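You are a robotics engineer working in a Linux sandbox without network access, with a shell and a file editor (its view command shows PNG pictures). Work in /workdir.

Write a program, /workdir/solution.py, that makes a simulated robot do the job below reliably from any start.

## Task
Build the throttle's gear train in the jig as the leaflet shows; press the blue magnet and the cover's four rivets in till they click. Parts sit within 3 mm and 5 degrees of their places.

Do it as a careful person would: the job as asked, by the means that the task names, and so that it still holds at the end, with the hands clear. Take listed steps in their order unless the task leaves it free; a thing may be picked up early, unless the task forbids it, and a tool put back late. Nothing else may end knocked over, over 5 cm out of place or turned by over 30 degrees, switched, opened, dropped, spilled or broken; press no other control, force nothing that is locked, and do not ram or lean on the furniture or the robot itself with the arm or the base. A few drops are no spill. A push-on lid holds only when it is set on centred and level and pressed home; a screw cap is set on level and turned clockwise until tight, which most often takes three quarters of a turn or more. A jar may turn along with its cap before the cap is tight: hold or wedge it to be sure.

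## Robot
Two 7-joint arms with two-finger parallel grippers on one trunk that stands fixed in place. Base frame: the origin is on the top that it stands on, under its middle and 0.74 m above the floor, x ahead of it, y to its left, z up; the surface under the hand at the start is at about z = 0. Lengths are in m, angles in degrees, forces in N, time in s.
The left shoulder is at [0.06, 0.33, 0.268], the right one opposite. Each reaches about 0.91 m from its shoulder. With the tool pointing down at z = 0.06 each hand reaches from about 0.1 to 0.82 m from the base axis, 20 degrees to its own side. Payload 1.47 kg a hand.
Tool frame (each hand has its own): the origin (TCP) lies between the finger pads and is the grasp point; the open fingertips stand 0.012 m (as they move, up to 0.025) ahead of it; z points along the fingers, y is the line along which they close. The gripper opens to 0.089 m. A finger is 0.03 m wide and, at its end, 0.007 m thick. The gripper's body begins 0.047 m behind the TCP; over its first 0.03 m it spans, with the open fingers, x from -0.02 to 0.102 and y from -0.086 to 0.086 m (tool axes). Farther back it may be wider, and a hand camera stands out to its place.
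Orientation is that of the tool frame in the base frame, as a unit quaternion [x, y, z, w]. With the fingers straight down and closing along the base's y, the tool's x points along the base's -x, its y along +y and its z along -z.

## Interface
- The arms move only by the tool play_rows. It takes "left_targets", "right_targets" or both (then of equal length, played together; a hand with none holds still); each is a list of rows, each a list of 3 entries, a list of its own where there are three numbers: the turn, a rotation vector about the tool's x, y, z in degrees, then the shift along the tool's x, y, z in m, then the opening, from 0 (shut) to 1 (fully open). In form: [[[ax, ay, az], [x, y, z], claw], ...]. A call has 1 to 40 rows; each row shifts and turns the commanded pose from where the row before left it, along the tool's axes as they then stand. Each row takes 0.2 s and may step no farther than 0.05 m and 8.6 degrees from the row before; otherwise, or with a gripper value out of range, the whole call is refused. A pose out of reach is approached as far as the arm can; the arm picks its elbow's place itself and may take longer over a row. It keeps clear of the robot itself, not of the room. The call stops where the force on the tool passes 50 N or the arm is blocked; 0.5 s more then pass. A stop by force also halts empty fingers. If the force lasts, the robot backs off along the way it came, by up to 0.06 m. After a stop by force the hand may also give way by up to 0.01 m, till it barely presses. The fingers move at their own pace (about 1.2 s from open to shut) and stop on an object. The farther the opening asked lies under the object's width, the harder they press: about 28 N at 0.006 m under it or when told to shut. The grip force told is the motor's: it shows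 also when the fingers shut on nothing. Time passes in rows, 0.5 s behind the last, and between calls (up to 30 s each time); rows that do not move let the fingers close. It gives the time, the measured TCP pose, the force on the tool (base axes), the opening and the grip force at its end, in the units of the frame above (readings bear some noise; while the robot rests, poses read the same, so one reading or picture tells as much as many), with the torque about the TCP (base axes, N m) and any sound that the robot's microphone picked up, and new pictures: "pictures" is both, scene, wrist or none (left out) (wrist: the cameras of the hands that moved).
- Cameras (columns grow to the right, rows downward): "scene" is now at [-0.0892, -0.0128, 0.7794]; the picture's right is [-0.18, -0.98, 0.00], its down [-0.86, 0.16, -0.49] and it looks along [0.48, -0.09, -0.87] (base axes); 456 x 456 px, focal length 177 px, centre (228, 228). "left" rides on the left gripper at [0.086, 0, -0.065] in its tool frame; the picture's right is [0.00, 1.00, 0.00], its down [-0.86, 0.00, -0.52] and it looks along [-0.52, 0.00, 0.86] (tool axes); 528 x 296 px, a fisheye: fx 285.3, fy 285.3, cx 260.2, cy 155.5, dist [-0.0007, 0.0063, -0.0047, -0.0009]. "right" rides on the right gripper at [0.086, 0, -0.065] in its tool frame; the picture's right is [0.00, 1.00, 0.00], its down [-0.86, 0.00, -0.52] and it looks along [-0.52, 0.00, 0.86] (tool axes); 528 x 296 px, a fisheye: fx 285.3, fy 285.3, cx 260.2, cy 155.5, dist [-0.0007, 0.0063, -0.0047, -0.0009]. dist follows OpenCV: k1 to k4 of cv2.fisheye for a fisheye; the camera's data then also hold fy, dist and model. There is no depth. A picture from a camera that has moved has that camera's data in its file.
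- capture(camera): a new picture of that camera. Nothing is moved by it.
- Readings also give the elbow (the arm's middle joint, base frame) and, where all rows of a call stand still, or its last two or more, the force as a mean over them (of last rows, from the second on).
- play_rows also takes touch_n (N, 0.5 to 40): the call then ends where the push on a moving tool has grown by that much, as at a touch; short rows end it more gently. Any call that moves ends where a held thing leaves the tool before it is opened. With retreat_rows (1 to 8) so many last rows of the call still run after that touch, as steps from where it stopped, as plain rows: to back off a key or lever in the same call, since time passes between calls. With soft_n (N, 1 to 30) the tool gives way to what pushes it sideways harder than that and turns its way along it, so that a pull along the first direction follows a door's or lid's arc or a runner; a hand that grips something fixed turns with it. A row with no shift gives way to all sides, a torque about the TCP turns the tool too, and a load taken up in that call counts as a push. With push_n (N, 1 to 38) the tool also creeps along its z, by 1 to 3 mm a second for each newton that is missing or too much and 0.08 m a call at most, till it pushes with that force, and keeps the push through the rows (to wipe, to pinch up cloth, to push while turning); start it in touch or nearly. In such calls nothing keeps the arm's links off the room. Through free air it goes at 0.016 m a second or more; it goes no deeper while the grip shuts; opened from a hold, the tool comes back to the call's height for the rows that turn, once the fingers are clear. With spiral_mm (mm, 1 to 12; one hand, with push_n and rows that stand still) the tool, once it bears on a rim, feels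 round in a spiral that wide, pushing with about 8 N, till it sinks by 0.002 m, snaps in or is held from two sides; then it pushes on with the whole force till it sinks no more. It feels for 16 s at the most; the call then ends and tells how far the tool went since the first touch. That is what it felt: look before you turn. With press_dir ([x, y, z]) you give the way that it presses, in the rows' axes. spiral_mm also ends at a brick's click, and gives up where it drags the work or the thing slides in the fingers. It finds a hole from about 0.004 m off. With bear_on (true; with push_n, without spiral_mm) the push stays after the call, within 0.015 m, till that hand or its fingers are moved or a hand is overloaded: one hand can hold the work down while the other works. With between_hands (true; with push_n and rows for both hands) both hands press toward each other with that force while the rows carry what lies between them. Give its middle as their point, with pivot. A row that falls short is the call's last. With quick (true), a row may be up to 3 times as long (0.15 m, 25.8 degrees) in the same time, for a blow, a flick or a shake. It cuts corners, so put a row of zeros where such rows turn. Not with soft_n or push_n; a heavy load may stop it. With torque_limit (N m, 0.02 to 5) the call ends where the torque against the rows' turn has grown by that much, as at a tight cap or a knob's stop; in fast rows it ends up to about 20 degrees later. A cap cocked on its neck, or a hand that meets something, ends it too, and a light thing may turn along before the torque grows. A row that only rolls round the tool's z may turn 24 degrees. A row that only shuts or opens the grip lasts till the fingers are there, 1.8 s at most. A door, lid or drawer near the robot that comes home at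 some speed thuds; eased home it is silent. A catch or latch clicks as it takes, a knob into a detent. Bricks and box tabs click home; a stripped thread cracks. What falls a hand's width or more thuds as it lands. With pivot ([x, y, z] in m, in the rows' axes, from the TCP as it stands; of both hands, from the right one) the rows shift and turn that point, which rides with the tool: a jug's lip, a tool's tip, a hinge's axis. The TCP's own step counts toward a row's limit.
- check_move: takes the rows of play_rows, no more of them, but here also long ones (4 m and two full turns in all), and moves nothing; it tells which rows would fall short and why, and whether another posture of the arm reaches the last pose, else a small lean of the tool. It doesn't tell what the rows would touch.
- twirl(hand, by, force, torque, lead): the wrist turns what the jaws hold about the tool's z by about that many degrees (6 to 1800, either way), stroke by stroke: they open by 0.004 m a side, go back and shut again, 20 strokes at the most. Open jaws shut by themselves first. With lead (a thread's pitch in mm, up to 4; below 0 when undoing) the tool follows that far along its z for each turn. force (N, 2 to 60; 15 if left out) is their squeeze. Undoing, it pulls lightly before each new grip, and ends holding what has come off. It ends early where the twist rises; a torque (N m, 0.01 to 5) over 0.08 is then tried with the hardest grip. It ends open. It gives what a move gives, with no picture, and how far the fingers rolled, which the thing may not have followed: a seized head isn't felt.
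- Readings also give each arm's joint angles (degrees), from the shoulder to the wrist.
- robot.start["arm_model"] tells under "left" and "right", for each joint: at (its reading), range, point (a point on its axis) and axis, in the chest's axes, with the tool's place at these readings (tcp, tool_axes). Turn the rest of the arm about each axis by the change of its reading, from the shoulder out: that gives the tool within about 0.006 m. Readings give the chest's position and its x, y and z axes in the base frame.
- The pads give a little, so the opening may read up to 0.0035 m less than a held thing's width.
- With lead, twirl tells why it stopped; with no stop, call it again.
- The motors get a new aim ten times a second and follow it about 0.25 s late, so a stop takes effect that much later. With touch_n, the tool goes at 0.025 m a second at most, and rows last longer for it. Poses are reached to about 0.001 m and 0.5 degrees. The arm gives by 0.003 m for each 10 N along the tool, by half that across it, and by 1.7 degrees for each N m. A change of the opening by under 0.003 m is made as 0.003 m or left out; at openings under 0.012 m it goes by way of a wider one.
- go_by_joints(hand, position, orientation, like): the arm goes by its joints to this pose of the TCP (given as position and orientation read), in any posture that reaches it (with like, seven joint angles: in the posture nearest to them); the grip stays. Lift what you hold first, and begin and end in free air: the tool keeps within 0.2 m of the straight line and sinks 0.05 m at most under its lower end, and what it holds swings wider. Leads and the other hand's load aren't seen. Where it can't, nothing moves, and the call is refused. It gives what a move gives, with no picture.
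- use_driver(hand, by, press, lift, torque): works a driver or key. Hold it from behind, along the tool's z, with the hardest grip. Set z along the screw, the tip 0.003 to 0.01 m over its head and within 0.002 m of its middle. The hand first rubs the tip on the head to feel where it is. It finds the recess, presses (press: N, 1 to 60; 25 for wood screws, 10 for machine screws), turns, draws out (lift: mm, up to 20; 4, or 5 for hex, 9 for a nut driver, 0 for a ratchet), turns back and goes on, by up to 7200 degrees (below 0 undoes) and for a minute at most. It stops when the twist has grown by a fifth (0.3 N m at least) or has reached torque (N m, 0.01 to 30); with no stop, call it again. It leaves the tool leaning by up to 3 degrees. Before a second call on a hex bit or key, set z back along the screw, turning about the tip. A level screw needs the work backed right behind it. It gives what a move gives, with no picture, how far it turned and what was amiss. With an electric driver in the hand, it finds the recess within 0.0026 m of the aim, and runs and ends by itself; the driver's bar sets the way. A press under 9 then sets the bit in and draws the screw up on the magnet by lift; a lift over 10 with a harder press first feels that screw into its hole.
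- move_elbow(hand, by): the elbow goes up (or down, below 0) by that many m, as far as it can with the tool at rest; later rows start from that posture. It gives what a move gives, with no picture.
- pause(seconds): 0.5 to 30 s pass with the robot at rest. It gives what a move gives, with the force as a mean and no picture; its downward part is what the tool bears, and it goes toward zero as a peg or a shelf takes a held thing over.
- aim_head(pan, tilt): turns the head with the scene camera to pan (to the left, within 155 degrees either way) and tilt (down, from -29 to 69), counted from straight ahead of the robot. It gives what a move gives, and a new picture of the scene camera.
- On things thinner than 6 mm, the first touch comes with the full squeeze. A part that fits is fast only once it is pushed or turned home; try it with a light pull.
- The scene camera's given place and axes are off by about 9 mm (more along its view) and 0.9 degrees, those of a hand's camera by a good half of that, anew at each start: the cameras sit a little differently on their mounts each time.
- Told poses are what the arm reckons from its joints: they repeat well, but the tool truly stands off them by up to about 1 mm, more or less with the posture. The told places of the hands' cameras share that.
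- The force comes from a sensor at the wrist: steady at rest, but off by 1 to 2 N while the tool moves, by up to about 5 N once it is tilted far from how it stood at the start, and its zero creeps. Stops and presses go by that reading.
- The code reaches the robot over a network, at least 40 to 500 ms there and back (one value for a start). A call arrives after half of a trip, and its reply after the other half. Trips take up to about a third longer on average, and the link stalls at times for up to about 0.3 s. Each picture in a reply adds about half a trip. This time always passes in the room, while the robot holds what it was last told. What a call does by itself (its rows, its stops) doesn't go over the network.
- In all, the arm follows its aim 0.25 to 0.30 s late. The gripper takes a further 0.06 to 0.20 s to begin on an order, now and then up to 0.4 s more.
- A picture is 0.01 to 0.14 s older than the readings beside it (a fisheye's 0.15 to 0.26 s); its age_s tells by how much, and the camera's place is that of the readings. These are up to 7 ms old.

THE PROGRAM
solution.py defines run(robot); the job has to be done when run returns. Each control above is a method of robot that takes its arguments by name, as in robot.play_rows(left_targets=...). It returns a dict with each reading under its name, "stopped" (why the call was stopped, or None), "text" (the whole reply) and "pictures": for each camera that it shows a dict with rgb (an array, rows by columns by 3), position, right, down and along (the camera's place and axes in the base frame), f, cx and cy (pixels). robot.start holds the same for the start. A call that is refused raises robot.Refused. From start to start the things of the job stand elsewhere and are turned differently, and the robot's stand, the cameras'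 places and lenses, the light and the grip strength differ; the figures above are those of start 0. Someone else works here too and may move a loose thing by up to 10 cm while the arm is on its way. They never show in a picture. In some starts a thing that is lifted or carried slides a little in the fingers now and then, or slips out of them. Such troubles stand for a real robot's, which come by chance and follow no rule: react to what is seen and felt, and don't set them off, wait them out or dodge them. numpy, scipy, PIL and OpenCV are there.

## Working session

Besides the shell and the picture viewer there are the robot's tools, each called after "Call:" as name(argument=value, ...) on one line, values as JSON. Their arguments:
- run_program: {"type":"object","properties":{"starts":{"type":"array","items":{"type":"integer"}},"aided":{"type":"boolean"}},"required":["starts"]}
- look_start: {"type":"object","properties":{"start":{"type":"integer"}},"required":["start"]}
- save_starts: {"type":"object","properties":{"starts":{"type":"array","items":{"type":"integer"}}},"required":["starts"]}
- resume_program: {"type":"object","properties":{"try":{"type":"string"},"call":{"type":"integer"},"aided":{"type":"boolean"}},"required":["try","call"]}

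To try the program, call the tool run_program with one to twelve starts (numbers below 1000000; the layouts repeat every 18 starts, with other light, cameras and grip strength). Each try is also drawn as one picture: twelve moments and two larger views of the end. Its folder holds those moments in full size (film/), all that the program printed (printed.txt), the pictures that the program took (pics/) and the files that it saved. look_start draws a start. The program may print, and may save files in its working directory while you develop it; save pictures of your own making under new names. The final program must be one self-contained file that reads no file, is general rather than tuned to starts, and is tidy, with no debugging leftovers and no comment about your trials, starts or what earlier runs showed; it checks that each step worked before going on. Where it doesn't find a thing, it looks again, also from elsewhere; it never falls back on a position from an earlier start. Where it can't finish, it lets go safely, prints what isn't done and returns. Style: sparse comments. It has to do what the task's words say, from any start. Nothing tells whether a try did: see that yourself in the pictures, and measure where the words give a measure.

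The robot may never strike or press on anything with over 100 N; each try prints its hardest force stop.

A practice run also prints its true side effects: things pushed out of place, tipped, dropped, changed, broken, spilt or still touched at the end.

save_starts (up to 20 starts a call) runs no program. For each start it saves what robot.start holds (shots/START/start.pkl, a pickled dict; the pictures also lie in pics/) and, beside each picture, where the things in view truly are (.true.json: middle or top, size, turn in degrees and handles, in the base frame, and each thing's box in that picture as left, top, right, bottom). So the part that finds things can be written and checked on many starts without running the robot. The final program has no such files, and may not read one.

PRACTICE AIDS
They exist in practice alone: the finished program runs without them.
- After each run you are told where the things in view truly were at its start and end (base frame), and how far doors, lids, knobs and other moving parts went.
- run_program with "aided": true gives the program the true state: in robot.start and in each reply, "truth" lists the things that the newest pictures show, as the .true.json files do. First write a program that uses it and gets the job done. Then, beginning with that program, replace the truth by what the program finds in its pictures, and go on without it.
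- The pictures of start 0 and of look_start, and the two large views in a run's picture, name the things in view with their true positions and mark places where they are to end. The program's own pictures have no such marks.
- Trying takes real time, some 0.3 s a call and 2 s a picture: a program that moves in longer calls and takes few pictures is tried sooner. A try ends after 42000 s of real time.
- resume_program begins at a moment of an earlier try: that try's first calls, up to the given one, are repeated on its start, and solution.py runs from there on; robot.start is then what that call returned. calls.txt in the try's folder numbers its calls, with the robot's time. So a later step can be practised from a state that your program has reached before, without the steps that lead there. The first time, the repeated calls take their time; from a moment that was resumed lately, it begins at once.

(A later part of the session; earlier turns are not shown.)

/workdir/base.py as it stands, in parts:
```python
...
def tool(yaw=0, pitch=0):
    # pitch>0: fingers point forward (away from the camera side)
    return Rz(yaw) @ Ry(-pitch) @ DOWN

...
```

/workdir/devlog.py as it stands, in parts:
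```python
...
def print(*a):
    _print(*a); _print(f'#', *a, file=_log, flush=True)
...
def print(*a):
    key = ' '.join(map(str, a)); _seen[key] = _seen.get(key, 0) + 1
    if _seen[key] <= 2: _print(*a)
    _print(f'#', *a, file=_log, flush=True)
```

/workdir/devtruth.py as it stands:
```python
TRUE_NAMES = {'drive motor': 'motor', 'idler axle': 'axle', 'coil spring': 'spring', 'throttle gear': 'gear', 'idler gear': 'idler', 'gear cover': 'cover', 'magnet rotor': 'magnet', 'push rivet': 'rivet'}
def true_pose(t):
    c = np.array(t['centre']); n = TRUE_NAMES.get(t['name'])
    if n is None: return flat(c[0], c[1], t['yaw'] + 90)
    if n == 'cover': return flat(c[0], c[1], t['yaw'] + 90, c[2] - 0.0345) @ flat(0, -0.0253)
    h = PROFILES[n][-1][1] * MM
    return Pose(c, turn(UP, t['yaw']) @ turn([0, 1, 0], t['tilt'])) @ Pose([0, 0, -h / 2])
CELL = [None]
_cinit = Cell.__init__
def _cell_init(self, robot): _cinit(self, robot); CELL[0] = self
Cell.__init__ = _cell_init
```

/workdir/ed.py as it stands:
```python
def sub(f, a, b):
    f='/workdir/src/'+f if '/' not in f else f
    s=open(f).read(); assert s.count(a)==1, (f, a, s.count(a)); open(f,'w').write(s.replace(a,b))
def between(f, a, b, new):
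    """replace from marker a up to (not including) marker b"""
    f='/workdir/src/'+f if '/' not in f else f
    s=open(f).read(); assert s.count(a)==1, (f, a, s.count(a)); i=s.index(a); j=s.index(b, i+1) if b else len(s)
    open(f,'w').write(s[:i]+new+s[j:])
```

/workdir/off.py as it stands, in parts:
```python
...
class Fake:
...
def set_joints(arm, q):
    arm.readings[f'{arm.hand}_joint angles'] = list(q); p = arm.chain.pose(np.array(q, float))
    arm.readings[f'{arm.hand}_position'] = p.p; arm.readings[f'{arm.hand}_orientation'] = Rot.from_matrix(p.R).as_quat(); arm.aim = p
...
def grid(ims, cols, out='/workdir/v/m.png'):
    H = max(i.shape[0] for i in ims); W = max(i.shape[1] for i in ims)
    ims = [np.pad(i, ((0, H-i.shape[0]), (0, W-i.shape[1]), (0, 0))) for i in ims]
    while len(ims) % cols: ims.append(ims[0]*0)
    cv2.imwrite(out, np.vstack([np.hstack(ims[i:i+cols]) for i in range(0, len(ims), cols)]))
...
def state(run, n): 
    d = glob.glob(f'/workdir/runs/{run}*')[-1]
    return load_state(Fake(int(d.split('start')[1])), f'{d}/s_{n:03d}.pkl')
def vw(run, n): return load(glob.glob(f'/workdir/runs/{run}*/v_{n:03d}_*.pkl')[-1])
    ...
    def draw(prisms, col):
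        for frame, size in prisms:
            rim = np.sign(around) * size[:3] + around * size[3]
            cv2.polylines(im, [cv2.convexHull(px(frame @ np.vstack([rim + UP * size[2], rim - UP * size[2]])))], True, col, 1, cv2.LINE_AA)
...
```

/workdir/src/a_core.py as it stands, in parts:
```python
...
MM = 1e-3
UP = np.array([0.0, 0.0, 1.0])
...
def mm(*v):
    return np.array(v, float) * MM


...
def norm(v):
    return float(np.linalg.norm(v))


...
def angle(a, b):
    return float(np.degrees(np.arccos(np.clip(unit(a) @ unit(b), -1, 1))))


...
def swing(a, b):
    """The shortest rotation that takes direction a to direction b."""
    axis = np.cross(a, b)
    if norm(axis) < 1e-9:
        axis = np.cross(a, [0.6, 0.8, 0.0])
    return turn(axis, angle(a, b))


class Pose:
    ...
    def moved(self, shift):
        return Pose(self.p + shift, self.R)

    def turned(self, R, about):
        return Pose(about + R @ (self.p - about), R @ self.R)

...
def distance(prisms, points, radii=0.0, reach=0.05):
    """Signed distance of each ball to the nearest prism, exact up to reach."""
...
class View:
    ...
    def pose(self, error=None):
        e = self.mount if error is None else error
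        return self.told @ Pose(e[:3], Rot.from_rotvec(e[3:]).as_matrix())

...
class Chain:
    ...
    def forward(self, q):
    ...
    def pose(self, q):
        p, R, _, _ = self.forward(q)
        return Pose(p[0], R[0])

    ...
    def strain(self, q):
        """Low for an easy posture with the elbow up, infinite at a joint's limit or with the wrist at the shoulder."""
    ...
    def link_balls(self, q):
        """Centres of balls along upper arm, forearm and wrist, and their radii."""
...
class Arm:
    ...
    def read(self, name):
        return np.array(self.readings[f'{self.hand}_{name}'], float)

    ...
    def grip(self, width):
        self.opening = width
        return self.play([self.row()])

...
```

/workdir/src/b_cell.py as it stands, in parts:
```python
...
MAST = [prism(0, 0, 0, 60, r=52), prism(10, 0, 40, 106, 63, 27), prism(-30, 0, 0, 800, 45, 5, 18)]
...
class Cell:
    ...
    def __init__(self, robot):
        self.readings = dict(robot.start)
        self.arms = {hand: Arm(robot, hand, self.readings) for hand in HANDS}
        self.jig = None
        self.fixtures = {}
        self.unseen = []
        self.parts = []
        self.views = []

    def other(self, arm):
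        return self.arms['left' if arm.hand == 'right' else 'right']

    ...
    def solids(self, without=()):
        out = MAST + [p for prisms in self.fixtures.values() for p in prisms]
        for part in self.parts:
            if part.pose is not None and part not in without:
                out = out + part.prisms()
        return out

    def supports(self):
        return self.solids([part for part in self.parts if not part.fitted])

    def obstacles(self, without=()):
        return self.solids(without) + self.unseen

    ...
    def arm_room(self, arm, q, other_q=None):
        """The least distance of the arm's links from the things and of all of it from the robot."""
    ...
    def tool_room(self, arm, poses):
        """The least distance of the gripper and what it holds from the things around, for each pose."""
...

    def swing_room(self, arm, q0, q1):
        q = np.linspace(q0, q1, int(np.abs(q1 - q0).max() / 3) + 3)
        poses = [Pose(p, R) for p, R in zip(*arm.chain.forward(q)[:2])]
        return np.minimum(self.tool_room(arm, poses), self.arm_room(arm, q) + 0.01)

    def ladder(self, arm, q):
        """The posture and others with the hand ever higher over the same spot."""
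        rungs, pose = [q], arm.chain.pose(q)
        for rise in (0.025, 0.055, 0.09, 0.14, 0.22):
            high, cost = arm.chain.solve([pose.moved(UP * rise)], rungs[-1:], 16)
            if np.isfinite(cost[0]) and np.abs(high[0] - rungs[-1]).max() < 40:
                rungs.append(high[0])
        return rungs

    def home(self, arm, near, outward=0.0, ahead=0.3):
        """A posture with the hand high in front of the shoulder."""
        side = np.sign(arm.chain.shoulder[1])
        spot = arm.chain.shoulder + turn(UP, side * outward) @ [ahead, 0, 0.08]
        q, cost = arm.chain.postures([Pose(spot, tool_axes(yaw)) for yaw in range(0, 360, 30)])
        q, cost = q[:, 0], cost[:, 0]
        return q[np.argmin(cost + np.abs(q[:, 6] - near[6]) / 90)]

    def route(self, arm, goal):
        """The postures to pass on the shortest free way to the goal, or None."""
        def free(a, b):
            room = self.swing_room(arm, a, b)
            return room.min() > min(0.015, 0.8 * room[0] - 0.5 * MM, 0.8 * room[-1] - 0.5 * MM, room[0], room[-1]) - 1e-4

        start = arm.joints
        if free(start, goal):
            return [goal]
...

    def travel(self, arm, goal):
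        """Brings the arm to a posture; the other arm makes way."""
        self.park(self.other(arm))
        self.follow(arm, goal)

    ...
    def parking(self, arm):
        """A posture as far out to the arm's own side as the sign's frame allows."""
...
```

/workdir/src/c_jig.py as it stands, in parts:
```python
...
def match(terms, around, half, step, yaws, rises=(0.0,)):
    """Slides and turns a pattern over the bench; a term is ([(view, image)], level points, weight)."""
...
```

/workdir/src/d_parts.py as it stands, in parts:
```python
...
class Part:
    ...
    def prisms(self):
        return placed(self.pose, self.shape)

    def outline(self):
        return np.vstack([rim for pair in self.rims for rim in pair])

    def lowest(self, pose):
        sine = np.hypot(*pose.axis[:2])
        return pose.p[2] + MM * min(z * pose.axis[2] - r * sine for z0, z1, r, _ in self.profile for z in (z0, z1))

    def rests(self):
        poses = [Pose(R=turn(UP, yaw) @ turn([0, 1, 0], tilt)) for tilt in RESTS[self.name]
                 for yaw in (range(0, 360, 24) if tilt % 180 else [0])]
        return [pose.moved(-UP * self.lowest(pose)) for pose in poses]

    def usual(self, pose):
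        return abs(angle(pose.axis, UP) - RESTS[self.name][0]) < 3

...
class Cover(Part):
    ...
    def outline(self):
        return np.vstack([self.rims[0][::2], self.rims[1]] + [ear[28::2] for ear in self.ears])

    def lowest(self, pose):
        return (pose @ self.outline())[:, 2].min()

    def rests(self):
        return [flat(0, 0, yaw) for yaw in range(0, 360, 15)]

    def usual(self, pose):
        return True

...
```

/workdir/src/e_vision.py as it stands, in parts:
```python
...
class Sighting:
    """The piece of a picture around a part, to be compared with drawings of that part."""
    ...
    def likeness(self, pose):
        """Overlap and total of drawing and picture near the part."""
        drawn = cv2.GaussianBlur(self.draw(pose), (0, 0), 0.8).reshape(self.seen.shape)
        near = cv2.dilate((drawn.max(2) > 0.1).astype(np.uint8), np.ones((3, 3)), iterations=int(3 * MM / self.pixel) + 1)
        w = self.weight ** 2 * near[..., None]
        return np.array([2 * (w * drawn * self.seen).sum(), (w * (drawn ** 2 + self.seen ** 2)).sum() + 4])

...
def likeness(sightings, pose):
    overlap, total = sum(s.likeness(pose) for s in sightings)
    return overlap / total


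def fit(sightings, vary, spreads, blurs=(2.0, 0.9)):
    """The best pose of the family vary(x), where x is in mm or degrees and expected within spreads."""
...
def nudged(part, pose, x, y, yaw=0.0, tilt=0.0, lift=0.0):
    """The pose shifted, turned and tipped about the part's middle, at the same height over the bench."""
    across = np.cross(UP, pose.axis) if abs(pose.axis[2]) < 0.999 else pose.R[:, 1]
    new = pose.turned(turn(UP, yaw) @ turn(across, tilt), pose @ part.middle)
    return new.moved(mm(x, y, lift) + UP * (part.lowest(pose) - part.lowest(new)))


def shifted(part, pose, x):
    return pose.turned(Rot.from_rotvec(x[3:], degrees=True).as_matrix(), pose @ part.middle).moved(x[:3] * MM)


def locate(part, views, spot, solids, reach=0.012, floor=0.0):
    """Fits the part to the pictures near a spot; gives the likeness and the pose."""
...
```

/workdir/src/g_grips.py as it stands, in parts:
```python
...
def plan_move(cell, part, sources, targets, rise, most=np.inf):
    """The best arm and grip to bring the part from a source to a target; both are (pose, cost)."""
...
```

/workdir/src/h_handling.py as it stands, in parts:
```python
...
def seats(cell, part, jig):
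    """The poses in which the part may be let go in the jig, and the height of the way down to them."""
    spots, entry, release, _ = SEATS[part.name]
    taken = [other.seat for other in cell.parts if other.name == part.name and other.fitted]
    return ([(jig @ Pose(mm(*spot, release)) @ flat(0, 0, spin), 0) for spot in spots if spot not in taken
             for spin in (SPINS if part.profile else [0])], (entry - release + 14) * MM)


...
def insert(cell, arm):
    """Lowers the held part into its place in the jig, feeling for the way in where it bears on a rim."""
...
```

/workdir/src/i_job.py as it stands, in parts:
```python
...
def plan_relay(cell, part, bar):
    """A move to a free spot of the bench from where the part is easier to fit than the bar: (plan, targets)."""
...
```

View /workdir/v/m1.png

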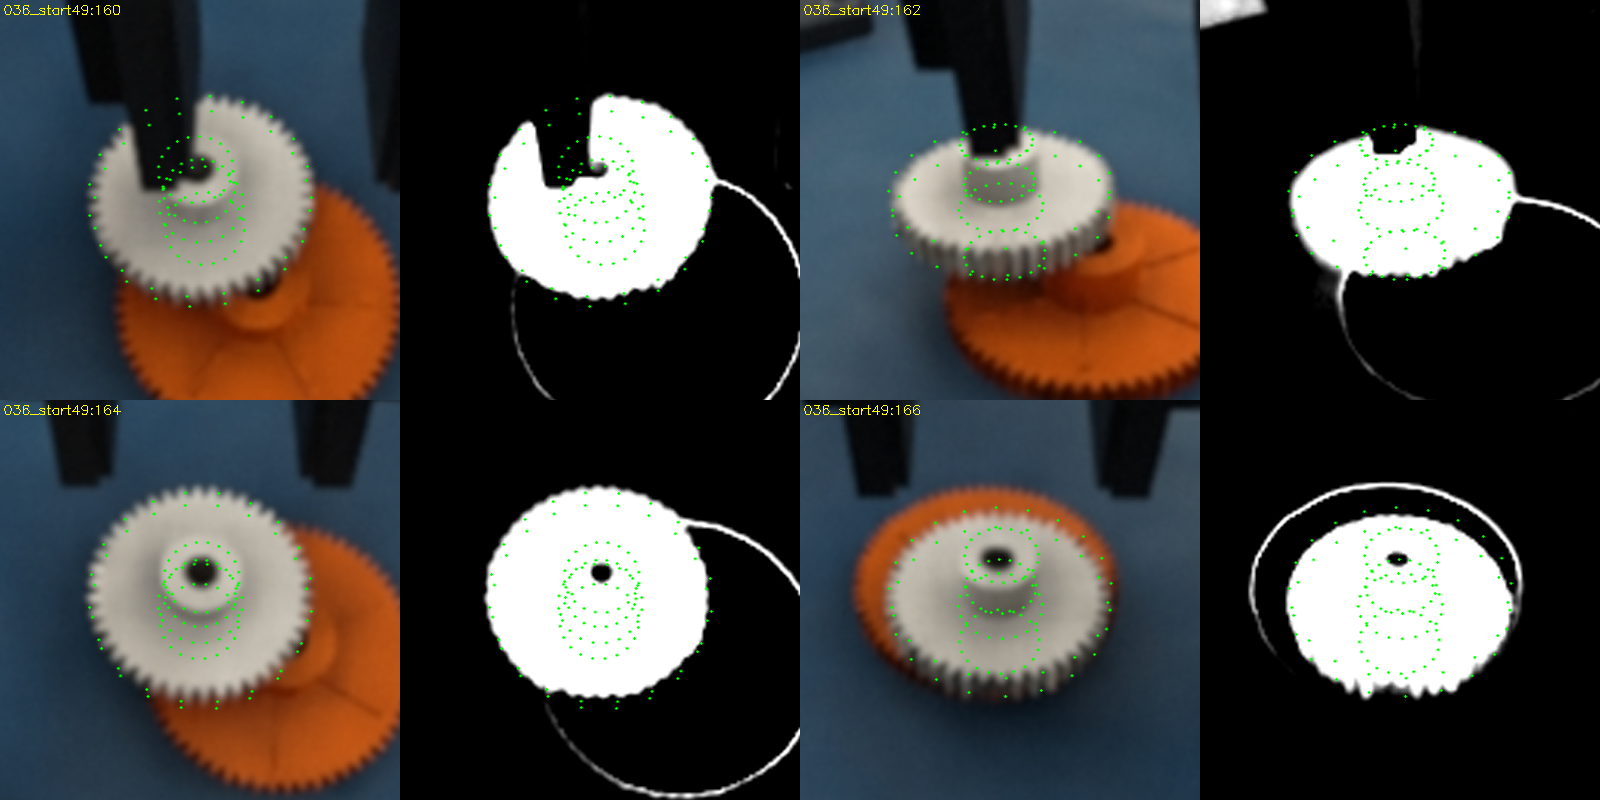

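View /workdir/v/m.png

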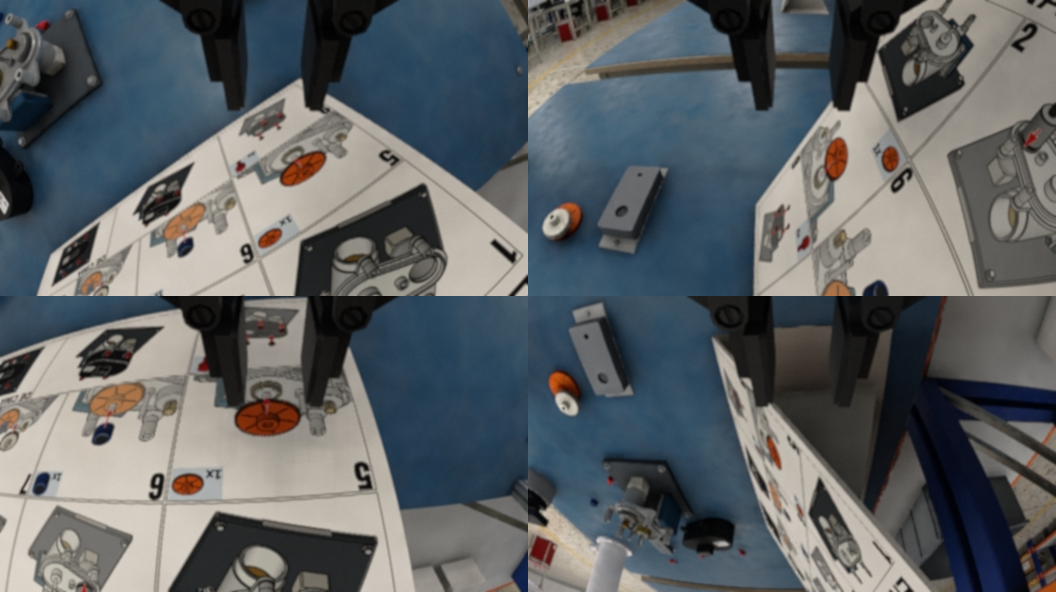

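```bash
cd /workdir && for r in 51 53 48; do echo == $r; grep -B4 -E "no free way" runs/036_start$r/log.txt | grep -v "look<look" | cut -c1-170 | head -24; done
```

```text
== 51
# inspect rivet 0.93 err [ 0.8 -0.3 -0. ] tilt 90/90 yaw 156/-25.0
# relay rivet right (14, 8) 8.6 48 [ 0.47 -0.16  0.01] 90
346 t629.3 c90 r563 l swing_to<follow<park<travel   p [195.0, 563.7, 348.0] F [1.1, 0.4, -0.5] w 0.0 g 22.4 J[-58 -40  -1 132  -1  89   1] 
# rivet: no free way for the arm
--
# inspect rivet 0.93 err [ 1.1 -0.1 -0. ] tilt 90/90 yaw 156/-25.0
# relay rivet right (14, 8) 10.5 48 [ 0.47 -0.16  0.01] 90
352 t656.8 c106 r601 l swing_to<follow<park<travel   p [194.9, 564.3, 348.3] F [0.3, 0.1, -0.6] w 0.0 g 22.7 J[-58 -40  -1 132  -1  89   1] 
# rivet: no free way for the arm
--
# inspect rivet 0.92 err [ 1.1 -0.4 -0. ] tilt 90/90 yaw 156/-25.0
# relay rivet right (14, 8) 12.5 48 [ 0.47 -0.16  0.01] 90
358 t692.9 c131 r656 l swing_to<follow<park<travel   p [194.1, 563.9, 347.8] F [0.0, 0.2, -0.5] w 0.0 g 22.9 J[-58 -40  -2 132  -1  89   1] 
# rivet: no free way for the arm
--
# inspect rivet 0.93 err [ 1.2 -0.4 -0. ] tilt 90/90 yaw 156/-25.0
# relay rivet right (6, 6) 13.2 48 [ 0.47 -0.16  0.01] 90
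364 t730.3 c158 r710 r grip<take<lay_anew<fetch 1  p [195.1, -564.2, 348.9] F [-0.1, -0.2, -0.3] w 17.5 g 0.0  
365 t732.8 c158 r712 l swing_to<follow<park<travel   p [194.7, 563.5, 347.9] F [0.2, 0.3, -0.6] w 0.0 g 22.3 J[-58 -40  -1 132  -1  89   1] 
# rivet: no free way for the arm
== 53
# inspect rivet 0.93 err [-0.9  0.3 -0. ] tilt 90/90 yaw -60/30.0
# plan right (14, 2) 5.2 [-20.3   0.   33.7] 26 [0. 0. 1.]
338 t678.2 c87 r611 r grip<take<fetch<fit_part 1  p [522.4, -157.4, 86.1] F [0.0, -0.4, -0.7] w 25.5 g 0.0  
# rivet: no free way for the arm
--
342 t687.4 c90 r622 r swing_to<follow<travel<look_at   p [505.1, -136.9, 86.2] F [0.3, -0.3, 0.3] w 25.5 g 0.0 J[ 26  14   1 125 -14  41 -83] 
# inspect rivet 0.96 err [-1.3  0.4 -0. ] tilt 90/90 yaw -60/30.0
# plan right (14, 2) 7.1 [-20.3   0.   33.7] 26 [0. 0. 1.]
# rivet: no free way for the arm
--
347 t700.7 c95 r638 r swing_to<follow<travel<look_at   p [499.6, -142.7, 86.9] F [0.5, -0.5, 0.0] w 25.5 g 0.1 J[  23   11    2  130  -14   34 -113] 
# inspect rivet 0.97 err [-0.9  0.4 -0. ] tilt 90/90 yaw -60/30.0
# plan right (14, 2) 9.2 [-20.3   0.   33.7] 26 [0. 0. 1.]
# rivet: no free way for the arm
--
# inspect rivet 0.97 err [-0.3  0.4 -0. ] tilt 90/90 yaw -60/-150.0
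# plan right (14, 2) 6.3 [-20.3   0.   33.7] 26 [0. 0. 1.]
477 t976.9 c165 r963 r grip<take<fetch<fit_part 1  p [496.9, -142.9, 86.2] F [1.0, -0.6, 0.4] w 25.5 g 0.1  
# rivet: no free way for the arm
--
481 t985.7 c166 r971 r swing_to<follow<travel<look_at   p [497.3, -142.2, 87.0] F [1.1, -0.6, 0.4] w 25.5 g 0.0 J[  25   11    0  131  -14   34 -114] 
# inspect rivet 0.97 err [-0.2  0.4 -0. ] tilt 90/90 yaw -60/-150.0
# plan right (14, 2) 8.3 [-20.3   0.   33.7] 26 [0. 0. 1.]
# rivet: no free way for the arm
== 48
363 t693.0 c97 r635 l grip<take<lay_anew<fetch 1  p [195.8, 564.0, 347.3] F [0.2, 0.2, -0.1] w 25.7 g 0.1  
364 t694.6 c97 r637 r swing_to<follow<park<travel   p [175.3, -112.2, 112.8] F [-0.4, 0.6, -0.2] w 0.0 g 22.6 J[ 26 -44  44 165  29  56 103] 
365 t696.7 c97 r639 r swing_to<follow<park<travel   p [336.1, -285.1, 235.3] F [-0.1, 0.8, -0.3] w 0.0 g 22.6 J[-17 -42  22 148  14  72  51] 
366 t698.6 c97 r640 r swing_to<follow<park<travel   p [194.0, -564.0, 347.1] F [-0.3, 0.5, -0.2] w 0.0 g 22.5 J[-58 -41  -2 132  -1  88   1] 
# rivet: no free way for the arm
```

```bash
cd /workdir && cat > t39.py <<'E'
from off import *
import re
def joints_at(run, n):
    J={}
    for l in open(glob.glob(f'/workdir/runs/{run}*')[-1]+'/log.txt'):
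        m=re.match(r'(\d+) \S+ \S+ \S+ (l|r) .* J\[([^\]]*)\]',l)
        if m and int(m[1])<=n: J[m[2]]=np.array(m[3].split(),float)
    return J
def explain(cell,arm,q):
    links,radii=arm.chain.link_balls(q)
    out={k:round(float(distance(v,links,radii).min()*1e3)) for k,v in cell.fixtures.items()}
    out['mast']=round(float(distance(MAST,links,radii).min()*1e3))
    return out
if __name__=='__main__':
  run,s,n,x,y=sys.argv[1],int(sys.argv[2]),int(sys.argv[3]),float(sys.argv[4]),float(sys.argv[5])
  cell=state(run,s); J=joints_at(run,n)
  for arm in cell.arms.values(): set_joints(arm,J[arm.hand[0]])
  part=min([p for p in cell.parts if p.pose is not None],key=lambda p:norm((p.pose@p.middle)[:2]-[x,y]))
  part.failures=()
  plan=plan_move(cell,part,[(part.pose,0)],*seats(cell,part,cell.jig),most=5.9)
  if not plan or plan.cost>8.5+3*part.relaid: plan=plan_relay(cell,part,np.inf)[0]
  arm=plan.pick.arm; set_joints(cell.other(arm),cell.parking(cell.other(arm)))
  arm.readings[f'{arm.hand}_gripper_width']=plan.pick.opening
  print(arm.hand,plan.grip.name,plan.cost,np.round(plan.pick.posture),np.round(plan.pick.tool.axis,2), 'from', arm.joints)
  L=cell.ladder(arm,plan.pick.posture)
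  for a,b in zip(L,L[1:]+L[-1:]):
    print(np.round(a),cell.tool_room(arm,[arm.chain.pose(a)])*1e3,cell.arm_room(arm,a)*1e3,explain(cell,arm,a),np.round(cell.swing_room(arm,a,b)*1e3))
  print(cell.route(arm,plan.pick.posture))
  for h in [cell.home(arm,plan.pick.posture,*w) for w in ((0,.3),(-35,.3),(0,.2))]+[arm.joints]:
    for a in L[::2]: print(np.round(h),np.round(cell.swing_room(arm,a,h)*1e3).astype(int))
E
ls runs/036_start51/s_3[3-5]* runs/036_start53/s_33* runs/036_start48/s_36*; python3 t39.py 036_start51 346 346 0.236 0.231; python3 t39.py 036_start53 338 338 0.5 -0.14
```

```text
runs/036_start48/s_366.pkl
runs/036_start51/s_339.pkl
runs/036_start51/s_346.pkl
runs/036_start51/s_352.pkl
runs/036_start51/s_358.pkl
runs/036_start53/s_333.pkl
runs/036_start53/s_338.pkl
right (14, 8) 8.542266811056596 [ 27.  45.  45.  99.   0.  48. -93.] [-0.46  0.2  -0.87] from [-58. -41.  -1. 132.  -1.  89.   1.]
[ 27.  45.  45.  99.   0.  48. -93.] [20.] [3.47] {'jig': 50, 'sign': 50, 'racks': 50, 'leaflet': 50, 'mast': 50} [13.  8.  4.]
[ 27.  42.  45.  99.   2.  50. -94.] [20.] [-6.21] {'jig': 50, 'sign': 50, 'racks': 50, 'leaflet': 50, 'mast': 50} [ 4.  1. -1. -3.]
[ 27.  38.  45.  98.   5.  54. -94.] [20.] [-13.37] {'jig': 50, 'sign': 50, 'racks': 50, 'leaflet': 50, 'mast': 50} [-3. -5. -5. -5.]
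[ 27.  35.  46.  96.   7.  58. -93.] [20.] [-14.8] {'jig': 50, 'sign': 50, 'racks': 50, 'leaflet': 50, 'mast': 50} [-5. -3. -1.  2.  6.]
[ 27.  31.  46.  92.   9.  64. -92.] [20.] [-3.79] {'jig': 50, 'sign': 50, 'racks': 50, 'leaflet': 50, 'mast': 50} [ 6. 13. 20. 20. 20. 20.]
[ 28.  28.  46.  82.  10.  76. -89.] [20.] [18.59] {'jig': 50, 'sign': 50, 'racks': 50, 'leaflet': 50, 'mast': 50} [20. 20. 20.]
None
[ -0. -35.  -0. 128.  -0.  86. -90.] [ 13   7   7  -2  -5 -20 -26 -24 -13   0  20  20  20  20  20  20  20  20  20  20  20  20  20  20  20  20  20  20  20]
[ -0. -35.  -0. 128.  -0.  86. -90.] [ -3  18  20  20   8   4 -10   1  18  20  20  20  20  20  20  20  20  20  20  20  20  20  20  20  20  20  20]
[ -0. -35.  -0. 128.  -0.  86. -90.] [ 6 20 20 20 20 20 20 20 20 20 20 20 20 20 20 20 20 20 20 20 20 20 20 20]
[ 35. -35.  -0. 128.  -0.  86. -85.] [13 19 15 19 17 20  9  1  8  2  7 11 20 20 20 20 20 20 20 20 20 20 20 20 20 20 20 20 20]
[ 35. -35.  -0. 128.  -0.  86. -85.] [-3  5 14 20 20 20 20 20 20 20 20 20 20 20 20 20 20 20 20 20 20 20 20 20 20 20 20]
[ 35. -35.  -0. 128.  -0.  86. -85.] [ 6 13 20 20 20 20 20 20 20 20 20 20 20 20 20 20 20 20 20 20 20 20 20 20]
[ -0. -55.  -0. 138.  -0.  96. -90.] [ 13  12  11   3  10  -4 -11 -20 -15  -5   6  19  20  20  20  20  20  20  20  20  20  20  20  20  20  20  20  20  20  20  20  20  20  20  20  20]
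[ -0. -55.  -0. 138.  -0.  96. -90.] [-3 13 20 20 20 15 11  4 14 20 20 20 20 20 20 20 20 20 20 20 20 20 20 20 20 20 20 20 20 20 20 20 20]
[ -0. -55.  -0. 138.  -0.  96. -90.] [ 6 20 20 20 20 20 20 20 20 20 20 20 20 20 20 20 20 20 20 20 20 20 20 20 20 20 20 20 20 20 20]
[-58. -41.  -1. 132.  -1.  89.   1.] [ 13  -1 -11 -21 -26 -26 -12  20  20  20  20  20  20  20  20  20  20  20  20  20  20  20  20  20  20  20  20  20  20  20  20  20  20  20]
[-58. -41.  -1. 132.  -1.  89.   1.] [-3 20 20 -4 -8 -9 10 20 20 20 20 20 20 20 20 20 20 20 20 20 20 20 20 20 20 20 20 20 20 20 20 20 20 20]
[-58. -41.  -1. 132.  -1.  89.   1.] [ 6 20 20 20 20 20 20 20 20 20 20 20 20 20 20 20 20 20 20 20 20 20 20 20 20 20 20 20 20 20 20 20 20 20]
right (14, 2) 5.152224482854727 [ -38.   51.   45.  101.   19.   71. -127.] [-0.43  0.75 -0.5 ] from [ 17.  20.   1. 116.   8.  51.  42.]
[ -38.   51.   45.  101.   19.   71. -127.] [20.] [15.61] {'jig': 50, 'sign': 16, 'racks': 50, 'leaflet': 50, 'mast': 50} [20. 15.  6. -2.]
[ -39.   48.   45.  101.   21.   73. -127.] [-1.91] [-1.97] {'jig': 50, 'sign': -2, 'racks': 50, 'leaflet': 50, 'mast': 50} [ -2. -12. -22. -31.]
[ -39.   44.   46.  101.   24.   76. -126.] [-30.95] [-29.21] {'jig': 50, 'sign': -29, 'racks': 50, 'leaflet': 50, 'mast': 50} [-31. -38. -38. -38.]
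[ -39.   40.   46.  101.   26.   79. -125.] [-38.17] [-39.06] {'jig': 50, 'sign': -39, 'racks': 50, 'leaflet': 50, 'mast': 50} [-38. -39. -39. -38.]
[ -39.   35.   46.   99.   30.   85. -123.] [-38.17] [-39.06] {'jig': 50, 'sign': -39, 'racks': 50, 'leaflet': 50, 'mast': 50} [-38. -39. -40. -39. -38.]
[ -40.   29.   46.   93.   34.   94. -118.] [-38.17] [-39.06] {'jig': 50, 'sign': -39, 'racks': 50, 'leaflet': 50, 'mast': 50} [-38. -38. -38.]
None
[  -0.  -35.   -0.  128.   -0.   86. -120.] [ 20  11  -1 -13 -22 -25 -21 -17 -12  -7  -1   5  12  20  20  20  20  20  20  20  20  20  20  20  20  20  20  20  20  20  20]
[  -0.  -35.   -0.  128.   -0.   86. -120.] [-31 -35 -31 -27 -23 -18 -13  -7  -1   6  13  20  20  20  20  20  20  20  20  20  20  20  20  20  20  20  20  20  20]
[  -0.  -35.   -0.  128.   -0.   86. -120.] [-38 -33 -27 -21 -15  -8   0   8  17  20  20  20  20  20  20  20  20  20  20  20  20  20  20  20  20  20]
[  35.  -35.   -0.  128.   -0.   86. -115.] [ 20  11  -1 -13 -22 -23 -18 -12  -6   2  10  20  20  20  20  20  20  20  20  20  20  20  20  20  20  20  20  20  20  20  20]
[  35.  -35.   -0.  128.   -0.   86. -115.] [-31 -35 -32 -27 -22 -16  -9  -1   7  17  20  20  20  20  20  20  20  20  20  20  20  20  20  20  20  20  20  20  20]
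[  35.  -35.   -0.  128.   -0.   86. -115.] [-38 -34 -28 -22 -14  -6   4  14  20  20  20  20  20  20  20  20  20  20  20  20  20  20  20  20  20  20  20]
[  -0.  -55.   -0.  138.   -0.   96. -120.] [ 20  10  -2 -13 -21 -23 -18 -13  -8  -3   4  10  17  20  20  20  20  20  20  20  20  20  20  20  20  20  20  20  20  20  20  20  20  20  20  20  20  20]
[  -0.  -55.   -0.  138.   -0.   96. -120.] [-31 -34 -30 -25 -20 -15  -9  -2   4  12  20  20  20  20  20  20  20  20  20  20  20  20  20  20  20  20  20  20  20  20  20  20  20  20  20]
[  -0.  -55.   -0.  138.   -0.   96. -120.] [-38 -32 -26 -19 -12  -4   4  13  20  20  20  20  20  20  20  20  20  20  20  20  20  20  20  20  20  20  20  20  20  20  20  20]
[ 17.  20.   1. 116.   8.  51.  42.] [20 20 20 20 17 13  9  5  2  1 -1 -2 -4 -4 -5 -5 -5 -5 -5 -6 -7 -7 -8 -8 -8 -8 -8 -7 -7 -7 -7 -7 -6 -6 -5 -4 -3 -2  0  2  3  5  6  7  8  8  9 11 13 15 18 20 20
 20 20 20 20 20 20]
[ 17.  20.   1. 116.   8.  51.  42.] [-31 -30 -29 -29 -28 -28 -27 -26 -26 -26 -25 -25 -24 -24 -23 -23 -23 -22 -21 -21 -20 -20 -19 -18 -17 -16 -15 -14 -12 -11 -10  -8  -7  -6  -4  -3  -1   0   2
   3   5   7   8  10  12  13  15  17  19  20  20  20  20  20  20  20  20  20  20]
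[ 17.  20.   1. 116.   8.  51.  42.] [-38 -38 -37 -37 -37 -36 -35 -35 -34 -33 -33 -32 -31 -30 -29 -28 -27 -26 -25 -24 -23 -22 -20 -19 -18 -16 -15 -14 -12 -11  -9  -8  -6  -5  -3  -2   0   2   3
   5   7   9  10  12  14  16  18  20  20  20  20  20  20  20  20  20  20]
```

```bash
cd /workdir && python3 - <<'E'
from ed import *
between('b_cell.py','    def swing_room','    def ladder','''    def posture_room(self, arm, q):
        poses = [Pose(p, R) for p, R in zip(*arm.chain.forward(q)[:2])]
        return np.minimum(self.tool_room(arm, poses), self.arm_room(arm, q) + 0.01)

    def swing_free(self, arm, a, b):
        """Tells whether the arm keeps its distance, or at least most of what it has at both ends."""
        room = self.posture_room(arm, np.linspace(a, b, int(np.abs(b - a).max() / 3) + 3))
        tight = min(room[0], room[-1])
        return room.min() > min(0.015, 0.8 * tight - 0.5 * MM, tight) - 1e-4

''')
between('b_cell.py','    def route','    def travel','''    def scatter(self, arm, q, count=300):
        """Roomy postures around the given one."""
        near = q + self.random.normal(size=(count, 7)) * np.linspace(2, 25, count)[:, None]
        near = near[np.isfinite(arm.chain.strain(near))]
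        near = near[self.posture_room(arm, near) > 0.015] if len(near) else near
        return list(near[::len(near) // 14 + 1])

    def path(self, arm, nodes):
        """The shortest free way from the first of these postures to the last, or None."""
        rooms = self.posture_room(arm, np.array(nodes))
        nodes = np.array(nodes)[rooms >= min(0.004, rooms[0], rooms[-1])]
        cost, good = 40 + np.abs(nodes[:, None] - nodes).max(2), set()
        for _ in range(250):
            before = dijkstra(cost, indices=0, return_predecessors=True)[1]
            if before[-1] < 0:
                break
            way = [len(nodes) - 1]
            while way[0]:
                way.insert(0, before[way[0]])
            for a, b in zip(way, way[1:]):
                if (a, b) not in good and not self.swing_free(arm, nodes[a], nodes[b]):
                    cost[a, b] = cost[b, a] = np.inf
                    break
                good.add((a, b))
            else:
                return list(nodes[way[1:]])

    def route(self, arm, goal):
        """The postures to pass on the way to the goal: none, some high above, or some around both ends."""
        start = arm.joints
        if self.swing_free(arm, start, goal):
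            return [goal]
        homes = [self.home(arm, near, *where) for near in (start, goal) for where in ((0, 0.3), (-35, 0.3), (0, 0.2))]
        nodes = self.ladder(arm, start) + homes + arm.trail + self.ladder(arm, goal)[::-1]
        return (self.path(arm, nodes)
                or self.path(arm, nodes[:-1] + self.scatter(arm, start) + self.scatter(arm, goal) + [goal]))

''')
sub('b_cell.py',"        self.views = []\n\n","        self.views = []\n        self.random = np.random.default_rng(0)\n\n")
sub('b_cell.py',"""    def supports(self):
        return self.solids([part for part in self.parts if not part.fitted])
""","""    def supports(self):
        \"\"\"What a fallen part may come to rest on, apart from the bench.\"\"\"
        fitted = [solid for part in self.parts if part.fitted for solid in part.prisms()]
        return MAST + self.fixtures['jig'] + self.fixtures['racks'] + fitted
""")
s=open('t39.py').read()
s=s[:s.index('  L=cell.ladder')]+'''  import time; t=time.process_time(); r=cell.route(arm,plan.pick.posture); print(r and np.round(r), time.process_time()-t)
'''
open('t39.py','w').write(s)
E
grep -n "swing_room" src/*.py *.py | grep -v solution | head;  python3 t39.py 036_start51 346 346 0.236 0.231; python3 t39.py 036_start53 338 338 0.5 -0.14;  python3 t39.py 036_start48 366 366 0.128 -0.242
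```

```text
t1.py:6:print(cell.swing_room(L, L.joints, g)*1e3)
t16.py:9:print((cell.swing_room(arm,q0,g)/MM).round())
t38.py:7:    print(np.round(q), cell.tool_room(L,[L.chain.pose(q)]), cell.arm_room(L,q)*1e3, np.round(cell.swing_room(L,L.joints,q)*1e3,1))
right (14, 8) 8.542266811056596 [ 27.  45.  45.  99.   0.  48. -93.] [-0.46  0.2  -0.87] from [-58. -41.  -1. 132.  -1.  89.   1.]
[[ 26.  55.  43.  66.  23.  62. -69.]
 [ 27.  45.  45.  99.   0.  48. -93.]] 2.2140354690000024
right (14, 2) 5.152224482854727 [ -38.   51.   45.  101.   19.   71. -127.] [-0.43  0.75 -0.5 ] from [ 17.  20.   1. 116.   8.  51.  42.]
[[  17.    9.    1.  106.    7.   72.   45.]
 [ -19.   43.   32.  112.   21.   85. -115.]
 [ -38.   51.   45.  101.   19.   71. -127.]] 6.371822539000001
left (28, 7) 17.453309840293322 [ 33.  33.  45. 120.  12.  24. 101.] [-0.37 -0.34 -0.87] from [-58. -41.  -1. 132.  -1.  88.   1.]
[[  0. -34.   0. 128.   0.  86.  90.]
 [ 32.  29.  45. 119.  15.  28. 100.]
 [ 33.  33.  45. 120.  12.  24. 101.]] 0.7919391299999994
```

```bash
cd /workdir && cat t29.py; cat > t40.py <<'E'
from off import *
cell=state('036_start49',146)
views=[vw('036_start49',k) for k in (164,166)]
part=cell.part('idler'); gear=cell.part('gear')
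T={TRUE_NAMES.get(t['name']):t for t in views[0].truth}
gear.pose=true_pose(T['gear']); P=true_pose(T['idler'])
print('survey', part.pose and (part.pose.p, angle(part.pose.axis,UP)))
solids=cell.solids([part])
s,p=locate(part,views,P@part.middle,solids); print(s,p.p,angle(p.axis,UP))
S=[Sighting(v,part,P,solids) for v in views]
print(likeness(S,P),likeness(S,p))
for pose in part.rests()[:1]+part.rests()[1::4]:
    pose=pose.moved((P@part.middle-pose@part.middle)*[1,1,0])
    r=fit(S,lambda x:nudged(part,pose,*x),[30,30,60]); f=fit(S,lambda x:shifted(part,r,x),[30]*6)
    print(round(angle(pose.axis,UP)),round(likeness(S,r),3),'free',round(likeness(S,f),4),round(angle(f.axis,UP)),round(part.lowest(f)/MM,1),round(distance(solids,f@part.outline()).min()/MM,1))
E
python3 t40.py
```

```text
# offline test of close fits on saved views: t29.py NAME [run prefixes]
from off import *
import re, os
name=sys.argv[1]; pre=sys.argv[2:] or ['022','023','024','03']
if os.environ.get('PATCH'): exec(open(os.environ['PATCH']).read())
def truth_of(v,c):
    T=[t for t in v.truth or [] if TRUE_NAMES.get(t['name'])==name]
    return min(T,key=lambda t:norm(np.array(t['centre'])-c)) if T else None
for d in sorted(x for p in pre for x in glob.glob(f'runs/{p}*')):
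    run=d.split('/')[1]; st=None; last=[]; n=0; out=[]; cell=None
    for l in open(d+'/log.txt'):
        w=l.split()
        if w[0].isdigit(): n=int(w[0]); last=last[-1:]+[n] if 'taken' in l else last
        elif w[:2]==['#','STATE']: st=int(w[2])
        elif w[0]=='#' and len(w)>2 and name in w[2:4] and w[1] in ('inspect','hover','gripped','held'):
            try:
                if w[1]=='inspect':
                    cell=state(run,st); views=[vw(run,k) for k in last]
                    t=truth_of(views[-1],views[-1].told@mm(0,0,170)); t0=truth_of(views[0],np.array(t['centre']))
                    if norm(np.array(t['centre'])-t0['centre'])>0.003: continue
                    part=min((p for p in cell.parts if p.name==name and not p.fitted),key=lambda p:1 if p.pose is None else norm(p.pose.p-t['centre']))
                    c=np.array(t['centre']); solids=cell.solids([part])
                    score,pose=locate(part,views,c+mm(3,-3,0),solids)
                    ss=[Sighting(v,part,pose,solids) for v in views]
                    mid=part.middle if part.profile else mm(0,25.3,34.5)
                    e=(pose@mid-c)/MM; part.pose=levelled(pose) if part.profile else pose
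                    out.append(f"I {min([score]+[likeness([s],pose) for s in ss if s.share>.4]):.2f} {norm(e[:2]):.1f} {angle(pose.axis,UP):.0f}/{t['tilt']}")
                elif cell is not None:
                    v=vw(run,last[-1]); t=truth_of(v,part.pose.p if w[1]=='hover' else v.tool.p); c=np.array(t['centre'])
                    if w[1]=='held': P=v.tool@grasp; P=P.moved(c-P@mid); solids=cell.solids([part])
                    else: P=part.pose.moved(c-part.pose@mid); grasp=v.tool.inv()@P
                    s=Sighting(v,part,P,solids,0.012); along=unit((c-v.eye)*[1,1,0]) if w[1]!='held' else UP
                    f=fit([s],lambda x:P.moved(along*(x[0]+2)*MM),[10])
                    out.append(f"{w[1][:2]} {likeness([s],f):.2f} {(f.p-P.p)@along/MM:.1f}")
            except Exception as ex: out.append(f'{w[1]}?')
    if out: print(run,' | '.join(out),flush=True)
survey (array([0.31, 0.25, 0.01]), 3.56310226713454)
0.9811563 [0.31 0.24 0.  ] 42.00000000008527
0.96798927 0.970522
0 0.911 free 0.9907 2 6.2 -1.4
42 0.97 free 0.9911 4 5.7 -1.9
42 0.97 free 0.9907 6 5.4 -2.3
42 0.97 free 0.9906 2 6.0 -1.6
42 0.97 free 0.9907 5 5.5 -2.1
147 0.97 free 0.9904 177 8.7 1.2
147 0.71 free 0.9903 177 8.7 1.2
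147 0.97 free 0.9904 177 8.9 1.4
147 0.97 free 0.9904 177 8.7 1.3
```

```bash
cd /workdir && nproc && cat > t41.py <<'E'
# regression of close fits: t41.py out.pkl name...
from off import *
from multiprocessing import Pool
def cases(name):
    out=[]
    for d in sorted(x for p in ('023','024','03') for x in glob.glob(f'runs/{p}*')):
        run=d.split('/')[1]; st=None; last=[]
        for l in open(d+'/log.txt'):
            w=l.split()
            if w[0].isdigit(): last=last[-1:]+[int(w[0])] if 'taken' in l else last
            elif w[:2]==['#','STATE']: st=int(w[2])
            elif w[:3]==['#','inspect',name]: out.append((name,run,st,last))
    return out
def one(c):
    name,run,st,last=c
    try:
        cell=state(run,st); views=[vw(run,k) for k in last]
        def truth_of(v,c,name=name):
            T=[t for t in v.truth or [] if TRUE_NAMES.get(t['name'])==name]
            return min(T,key=lambda t:norm(np.array(t['centre'])-c))
        t=truth_of(views[-1],views[-1].told@mm(0,0,170)); t0=truth_of(views[0],np.array(t['centre'])); c=np.array(t['centre'])
        if norm(c-t0['centre'])>0.003 or norm(c-views[-1].told@mm(0,0,170))>0.06: return None
        part=min((p for p in cell.parts if p.name==name and not p.fitted),key=lambda p:1 if p.pose is None else norm(p.pose.p-t['centre']))
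        for o in cell.parts:
            if o is not part and not o.fitted and o.pose is not None and o.name in('gear','cover','magnet'):
                try: o.pose=true_pose(truth_of(views[0],o.pose.p,o.name))
                except ValueError: pass
        score,pose=locate(part,views,c+mm(3,-3,0),cell.solids([part]))
        e=(pose@(part.middle if part.profile else mm(0,25.3,34.5))-c)/MM
        return (name,run,last[-1]),(score,norm(e[:2]),e[2],angle(pose.axis,UP),t['tilt'])
    except Exception as ex: return None
if __name__=='__main__':
    cs=[c for n in sys.argv[2:] for c in cases(n)[::3 if n=='rivet' else 1]]
    with Pool(4) as p: R=dict(r for r in p.map(one,cs,4) if r)
    pickle.dump(R,open(sys.argv[1],'wb')); print(len(R))
    for k,v in R.items():
        if v[1]>3.2 or abs(v[2])>2 or abs(v[3]-v[4])>4: print(k,np.round(v,2))
E
export OMP_NUM_THREADS=1 OPENBLAS_NUM_THREADS=1; time python3 t41.py /tmp/r0.pkl idler gear magnet spring motor rivet
```

```text
2
275
('idler', '036_start49', 166) [ 0.98  4.65 -5.35 42.    0.  ]
('gear', '030_start44', 174) [  0.     4.24 -90.     0.     0.  ]
('gear', '030_start44', 204) [  0.     4.24 -90.     0.     0.  ]
('gear', '030_start44', 239) [  0.     4.24 -90.     0.     0.  ]
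('gear', '030_start44', 269) [  0.     4.24 -90.     0.     0.  ]
('gear', '030_start44', 303) [  0.     4.24 -90.     0.     0.  ]
('gear', '030_start44', 332) [  0.     4.24 -90.     0.     0.  ]
('gear', '030_start44', 362) [  0.     4.24 -90.     0.     0.  ]
('gear', '030_start44', 392) [  0.     4.24 -90.     0.     0.  ]
('gear', '030_start44', 421) [  0.     4.24 -90.     0.     0.  ]
('gear', '030_start44', 450) [  0.     4.24 -90.     0.     0.  ]
('gear', '030_start44', 482) [  0.     4.24 -90.     0.     0.  ]
('spring', '031_start24', 155) [  0.     4.24 -78.     0.     0.  ]
('spring', '032_start32', 139) [0.93 1.12 3.24 2.71 0.  ]
('motor', '032_start35', 87) [  0.74   6.96  24.85 163.11  90.  ]
real	1m30.092s
user	2m56.034s
sys	0m2.157s
```

```bash
cd /workdir && python3 - <<'E'
from ed import *
between('e_vision.py',"    score = likeness(sightings, best)\n    if score > 0.4 and stereo",None,'''    score = likeness(sightings, best)
    if score < 0.4 or not stereo:
        return score, best
    plain = part.usual(best) and not floor
    bar = (1 - score) * (0.65 if plain else 1)
    others = [pose for k, pose in enumerate(rests) if k < 4 or part.usual(pose)]
    for pose in rests[:1] if plain and score > 0.96 or not part.profile else others:
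        free = fit(sightings, lambda x: shifted(part, pose, x), [30] * 6)
        odd = part.lowest(free) > 2.5 * MM or angle(free.axis, best.axis) > 7
        if part.profile and angle(free.axis, UP) < 8:
            upright = free.turned(swing(free.axis, UP), free @ part.middle)
            upright = fit(sightings, lambda x: upright.moved(x * MM), [30] * 3, (0.9,))
            free = max((upright, 0.75), (free, 1), key=lambda pair: (likeness(sightings, pair[0]) - 1) * pair[1])[0]
        miss = (1 - likeness(sightings, free)) * (0.75 if part.usual(free) and not plain else 1)
        if odd and part.lowest(free) > -2 * MM and miss < bar:
            best, bar = free, miss
    return likeness(sightings, best), best
''')
E
export OMP_NUM_THREADS=1 OPENBLAS_NUM_THREADS=1; time python3 t41.py /tmp/r1.pkl idler gear magnet spring motor rivet | grep -v 030_start44; python3 t40.py | head -2
```

```text
275
('idler', '036_start49', 166) [ 0.98  4.65 -5.35 42.    0.  ]
('spring', '031_start24', 155) [  0.     4.24 -78.     0.     0.  ]
('spring', '032_start32', 139) [0.93 1.11 3.23 0.   0.  ]
('motor', '032_start35', 87) [  0.74   6.96  24.85 163.11  90.  ]
survey (array([0.31, 0.25, 0.01]), 3.56310226713454)
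0.9811563 [0.31 0.24 0.  ] 42.00000000008527
real	1m38.451s
user	3m12.523s
sys	0m2.032s
```

```bash
cd /workdir && python3 - <<'E'
from off import *
cell=state('036_start49',146)
views=[vw('036_start49',k) for k in (164,166)]
part=cell.part('idler'); gear=cell.part('gear')
T={TRUE_NAMES.get(t['name']):t for t in views[0].truth}
gear.pose=true_pose(T['gear']); P=true_pose(T['idler'])
solids=cell.solids([part])
print([angle(a.eye-P.p,b.eye-P.p) for a in views for b in views])
s,p=locate(part,views,P@part.middle,solids)
ims=[]
for pose in (p,P):
  for v in views:
    S=Sighting(v,part,pose,solids); print(S.share, likeness([S],pose))
    ims.append(cv2.resize((np.dstack([S.seen[...,0],S.draw(pose)[...,0],S.weight[...,0]*0.5])*255).astype(np.uint8),None,fx=3,fy=3))
grid(ims,4)
E
```

```text
[0.0002637994780420068, 47.415332529716984, 47.415332529716984, 0.0002648391538505374]
0.4315512478351593 0.98789257
0.016717011108994484 0.022623315
0.49290961027145386 0.97098374
0.20000000298023224 0.9328737
```

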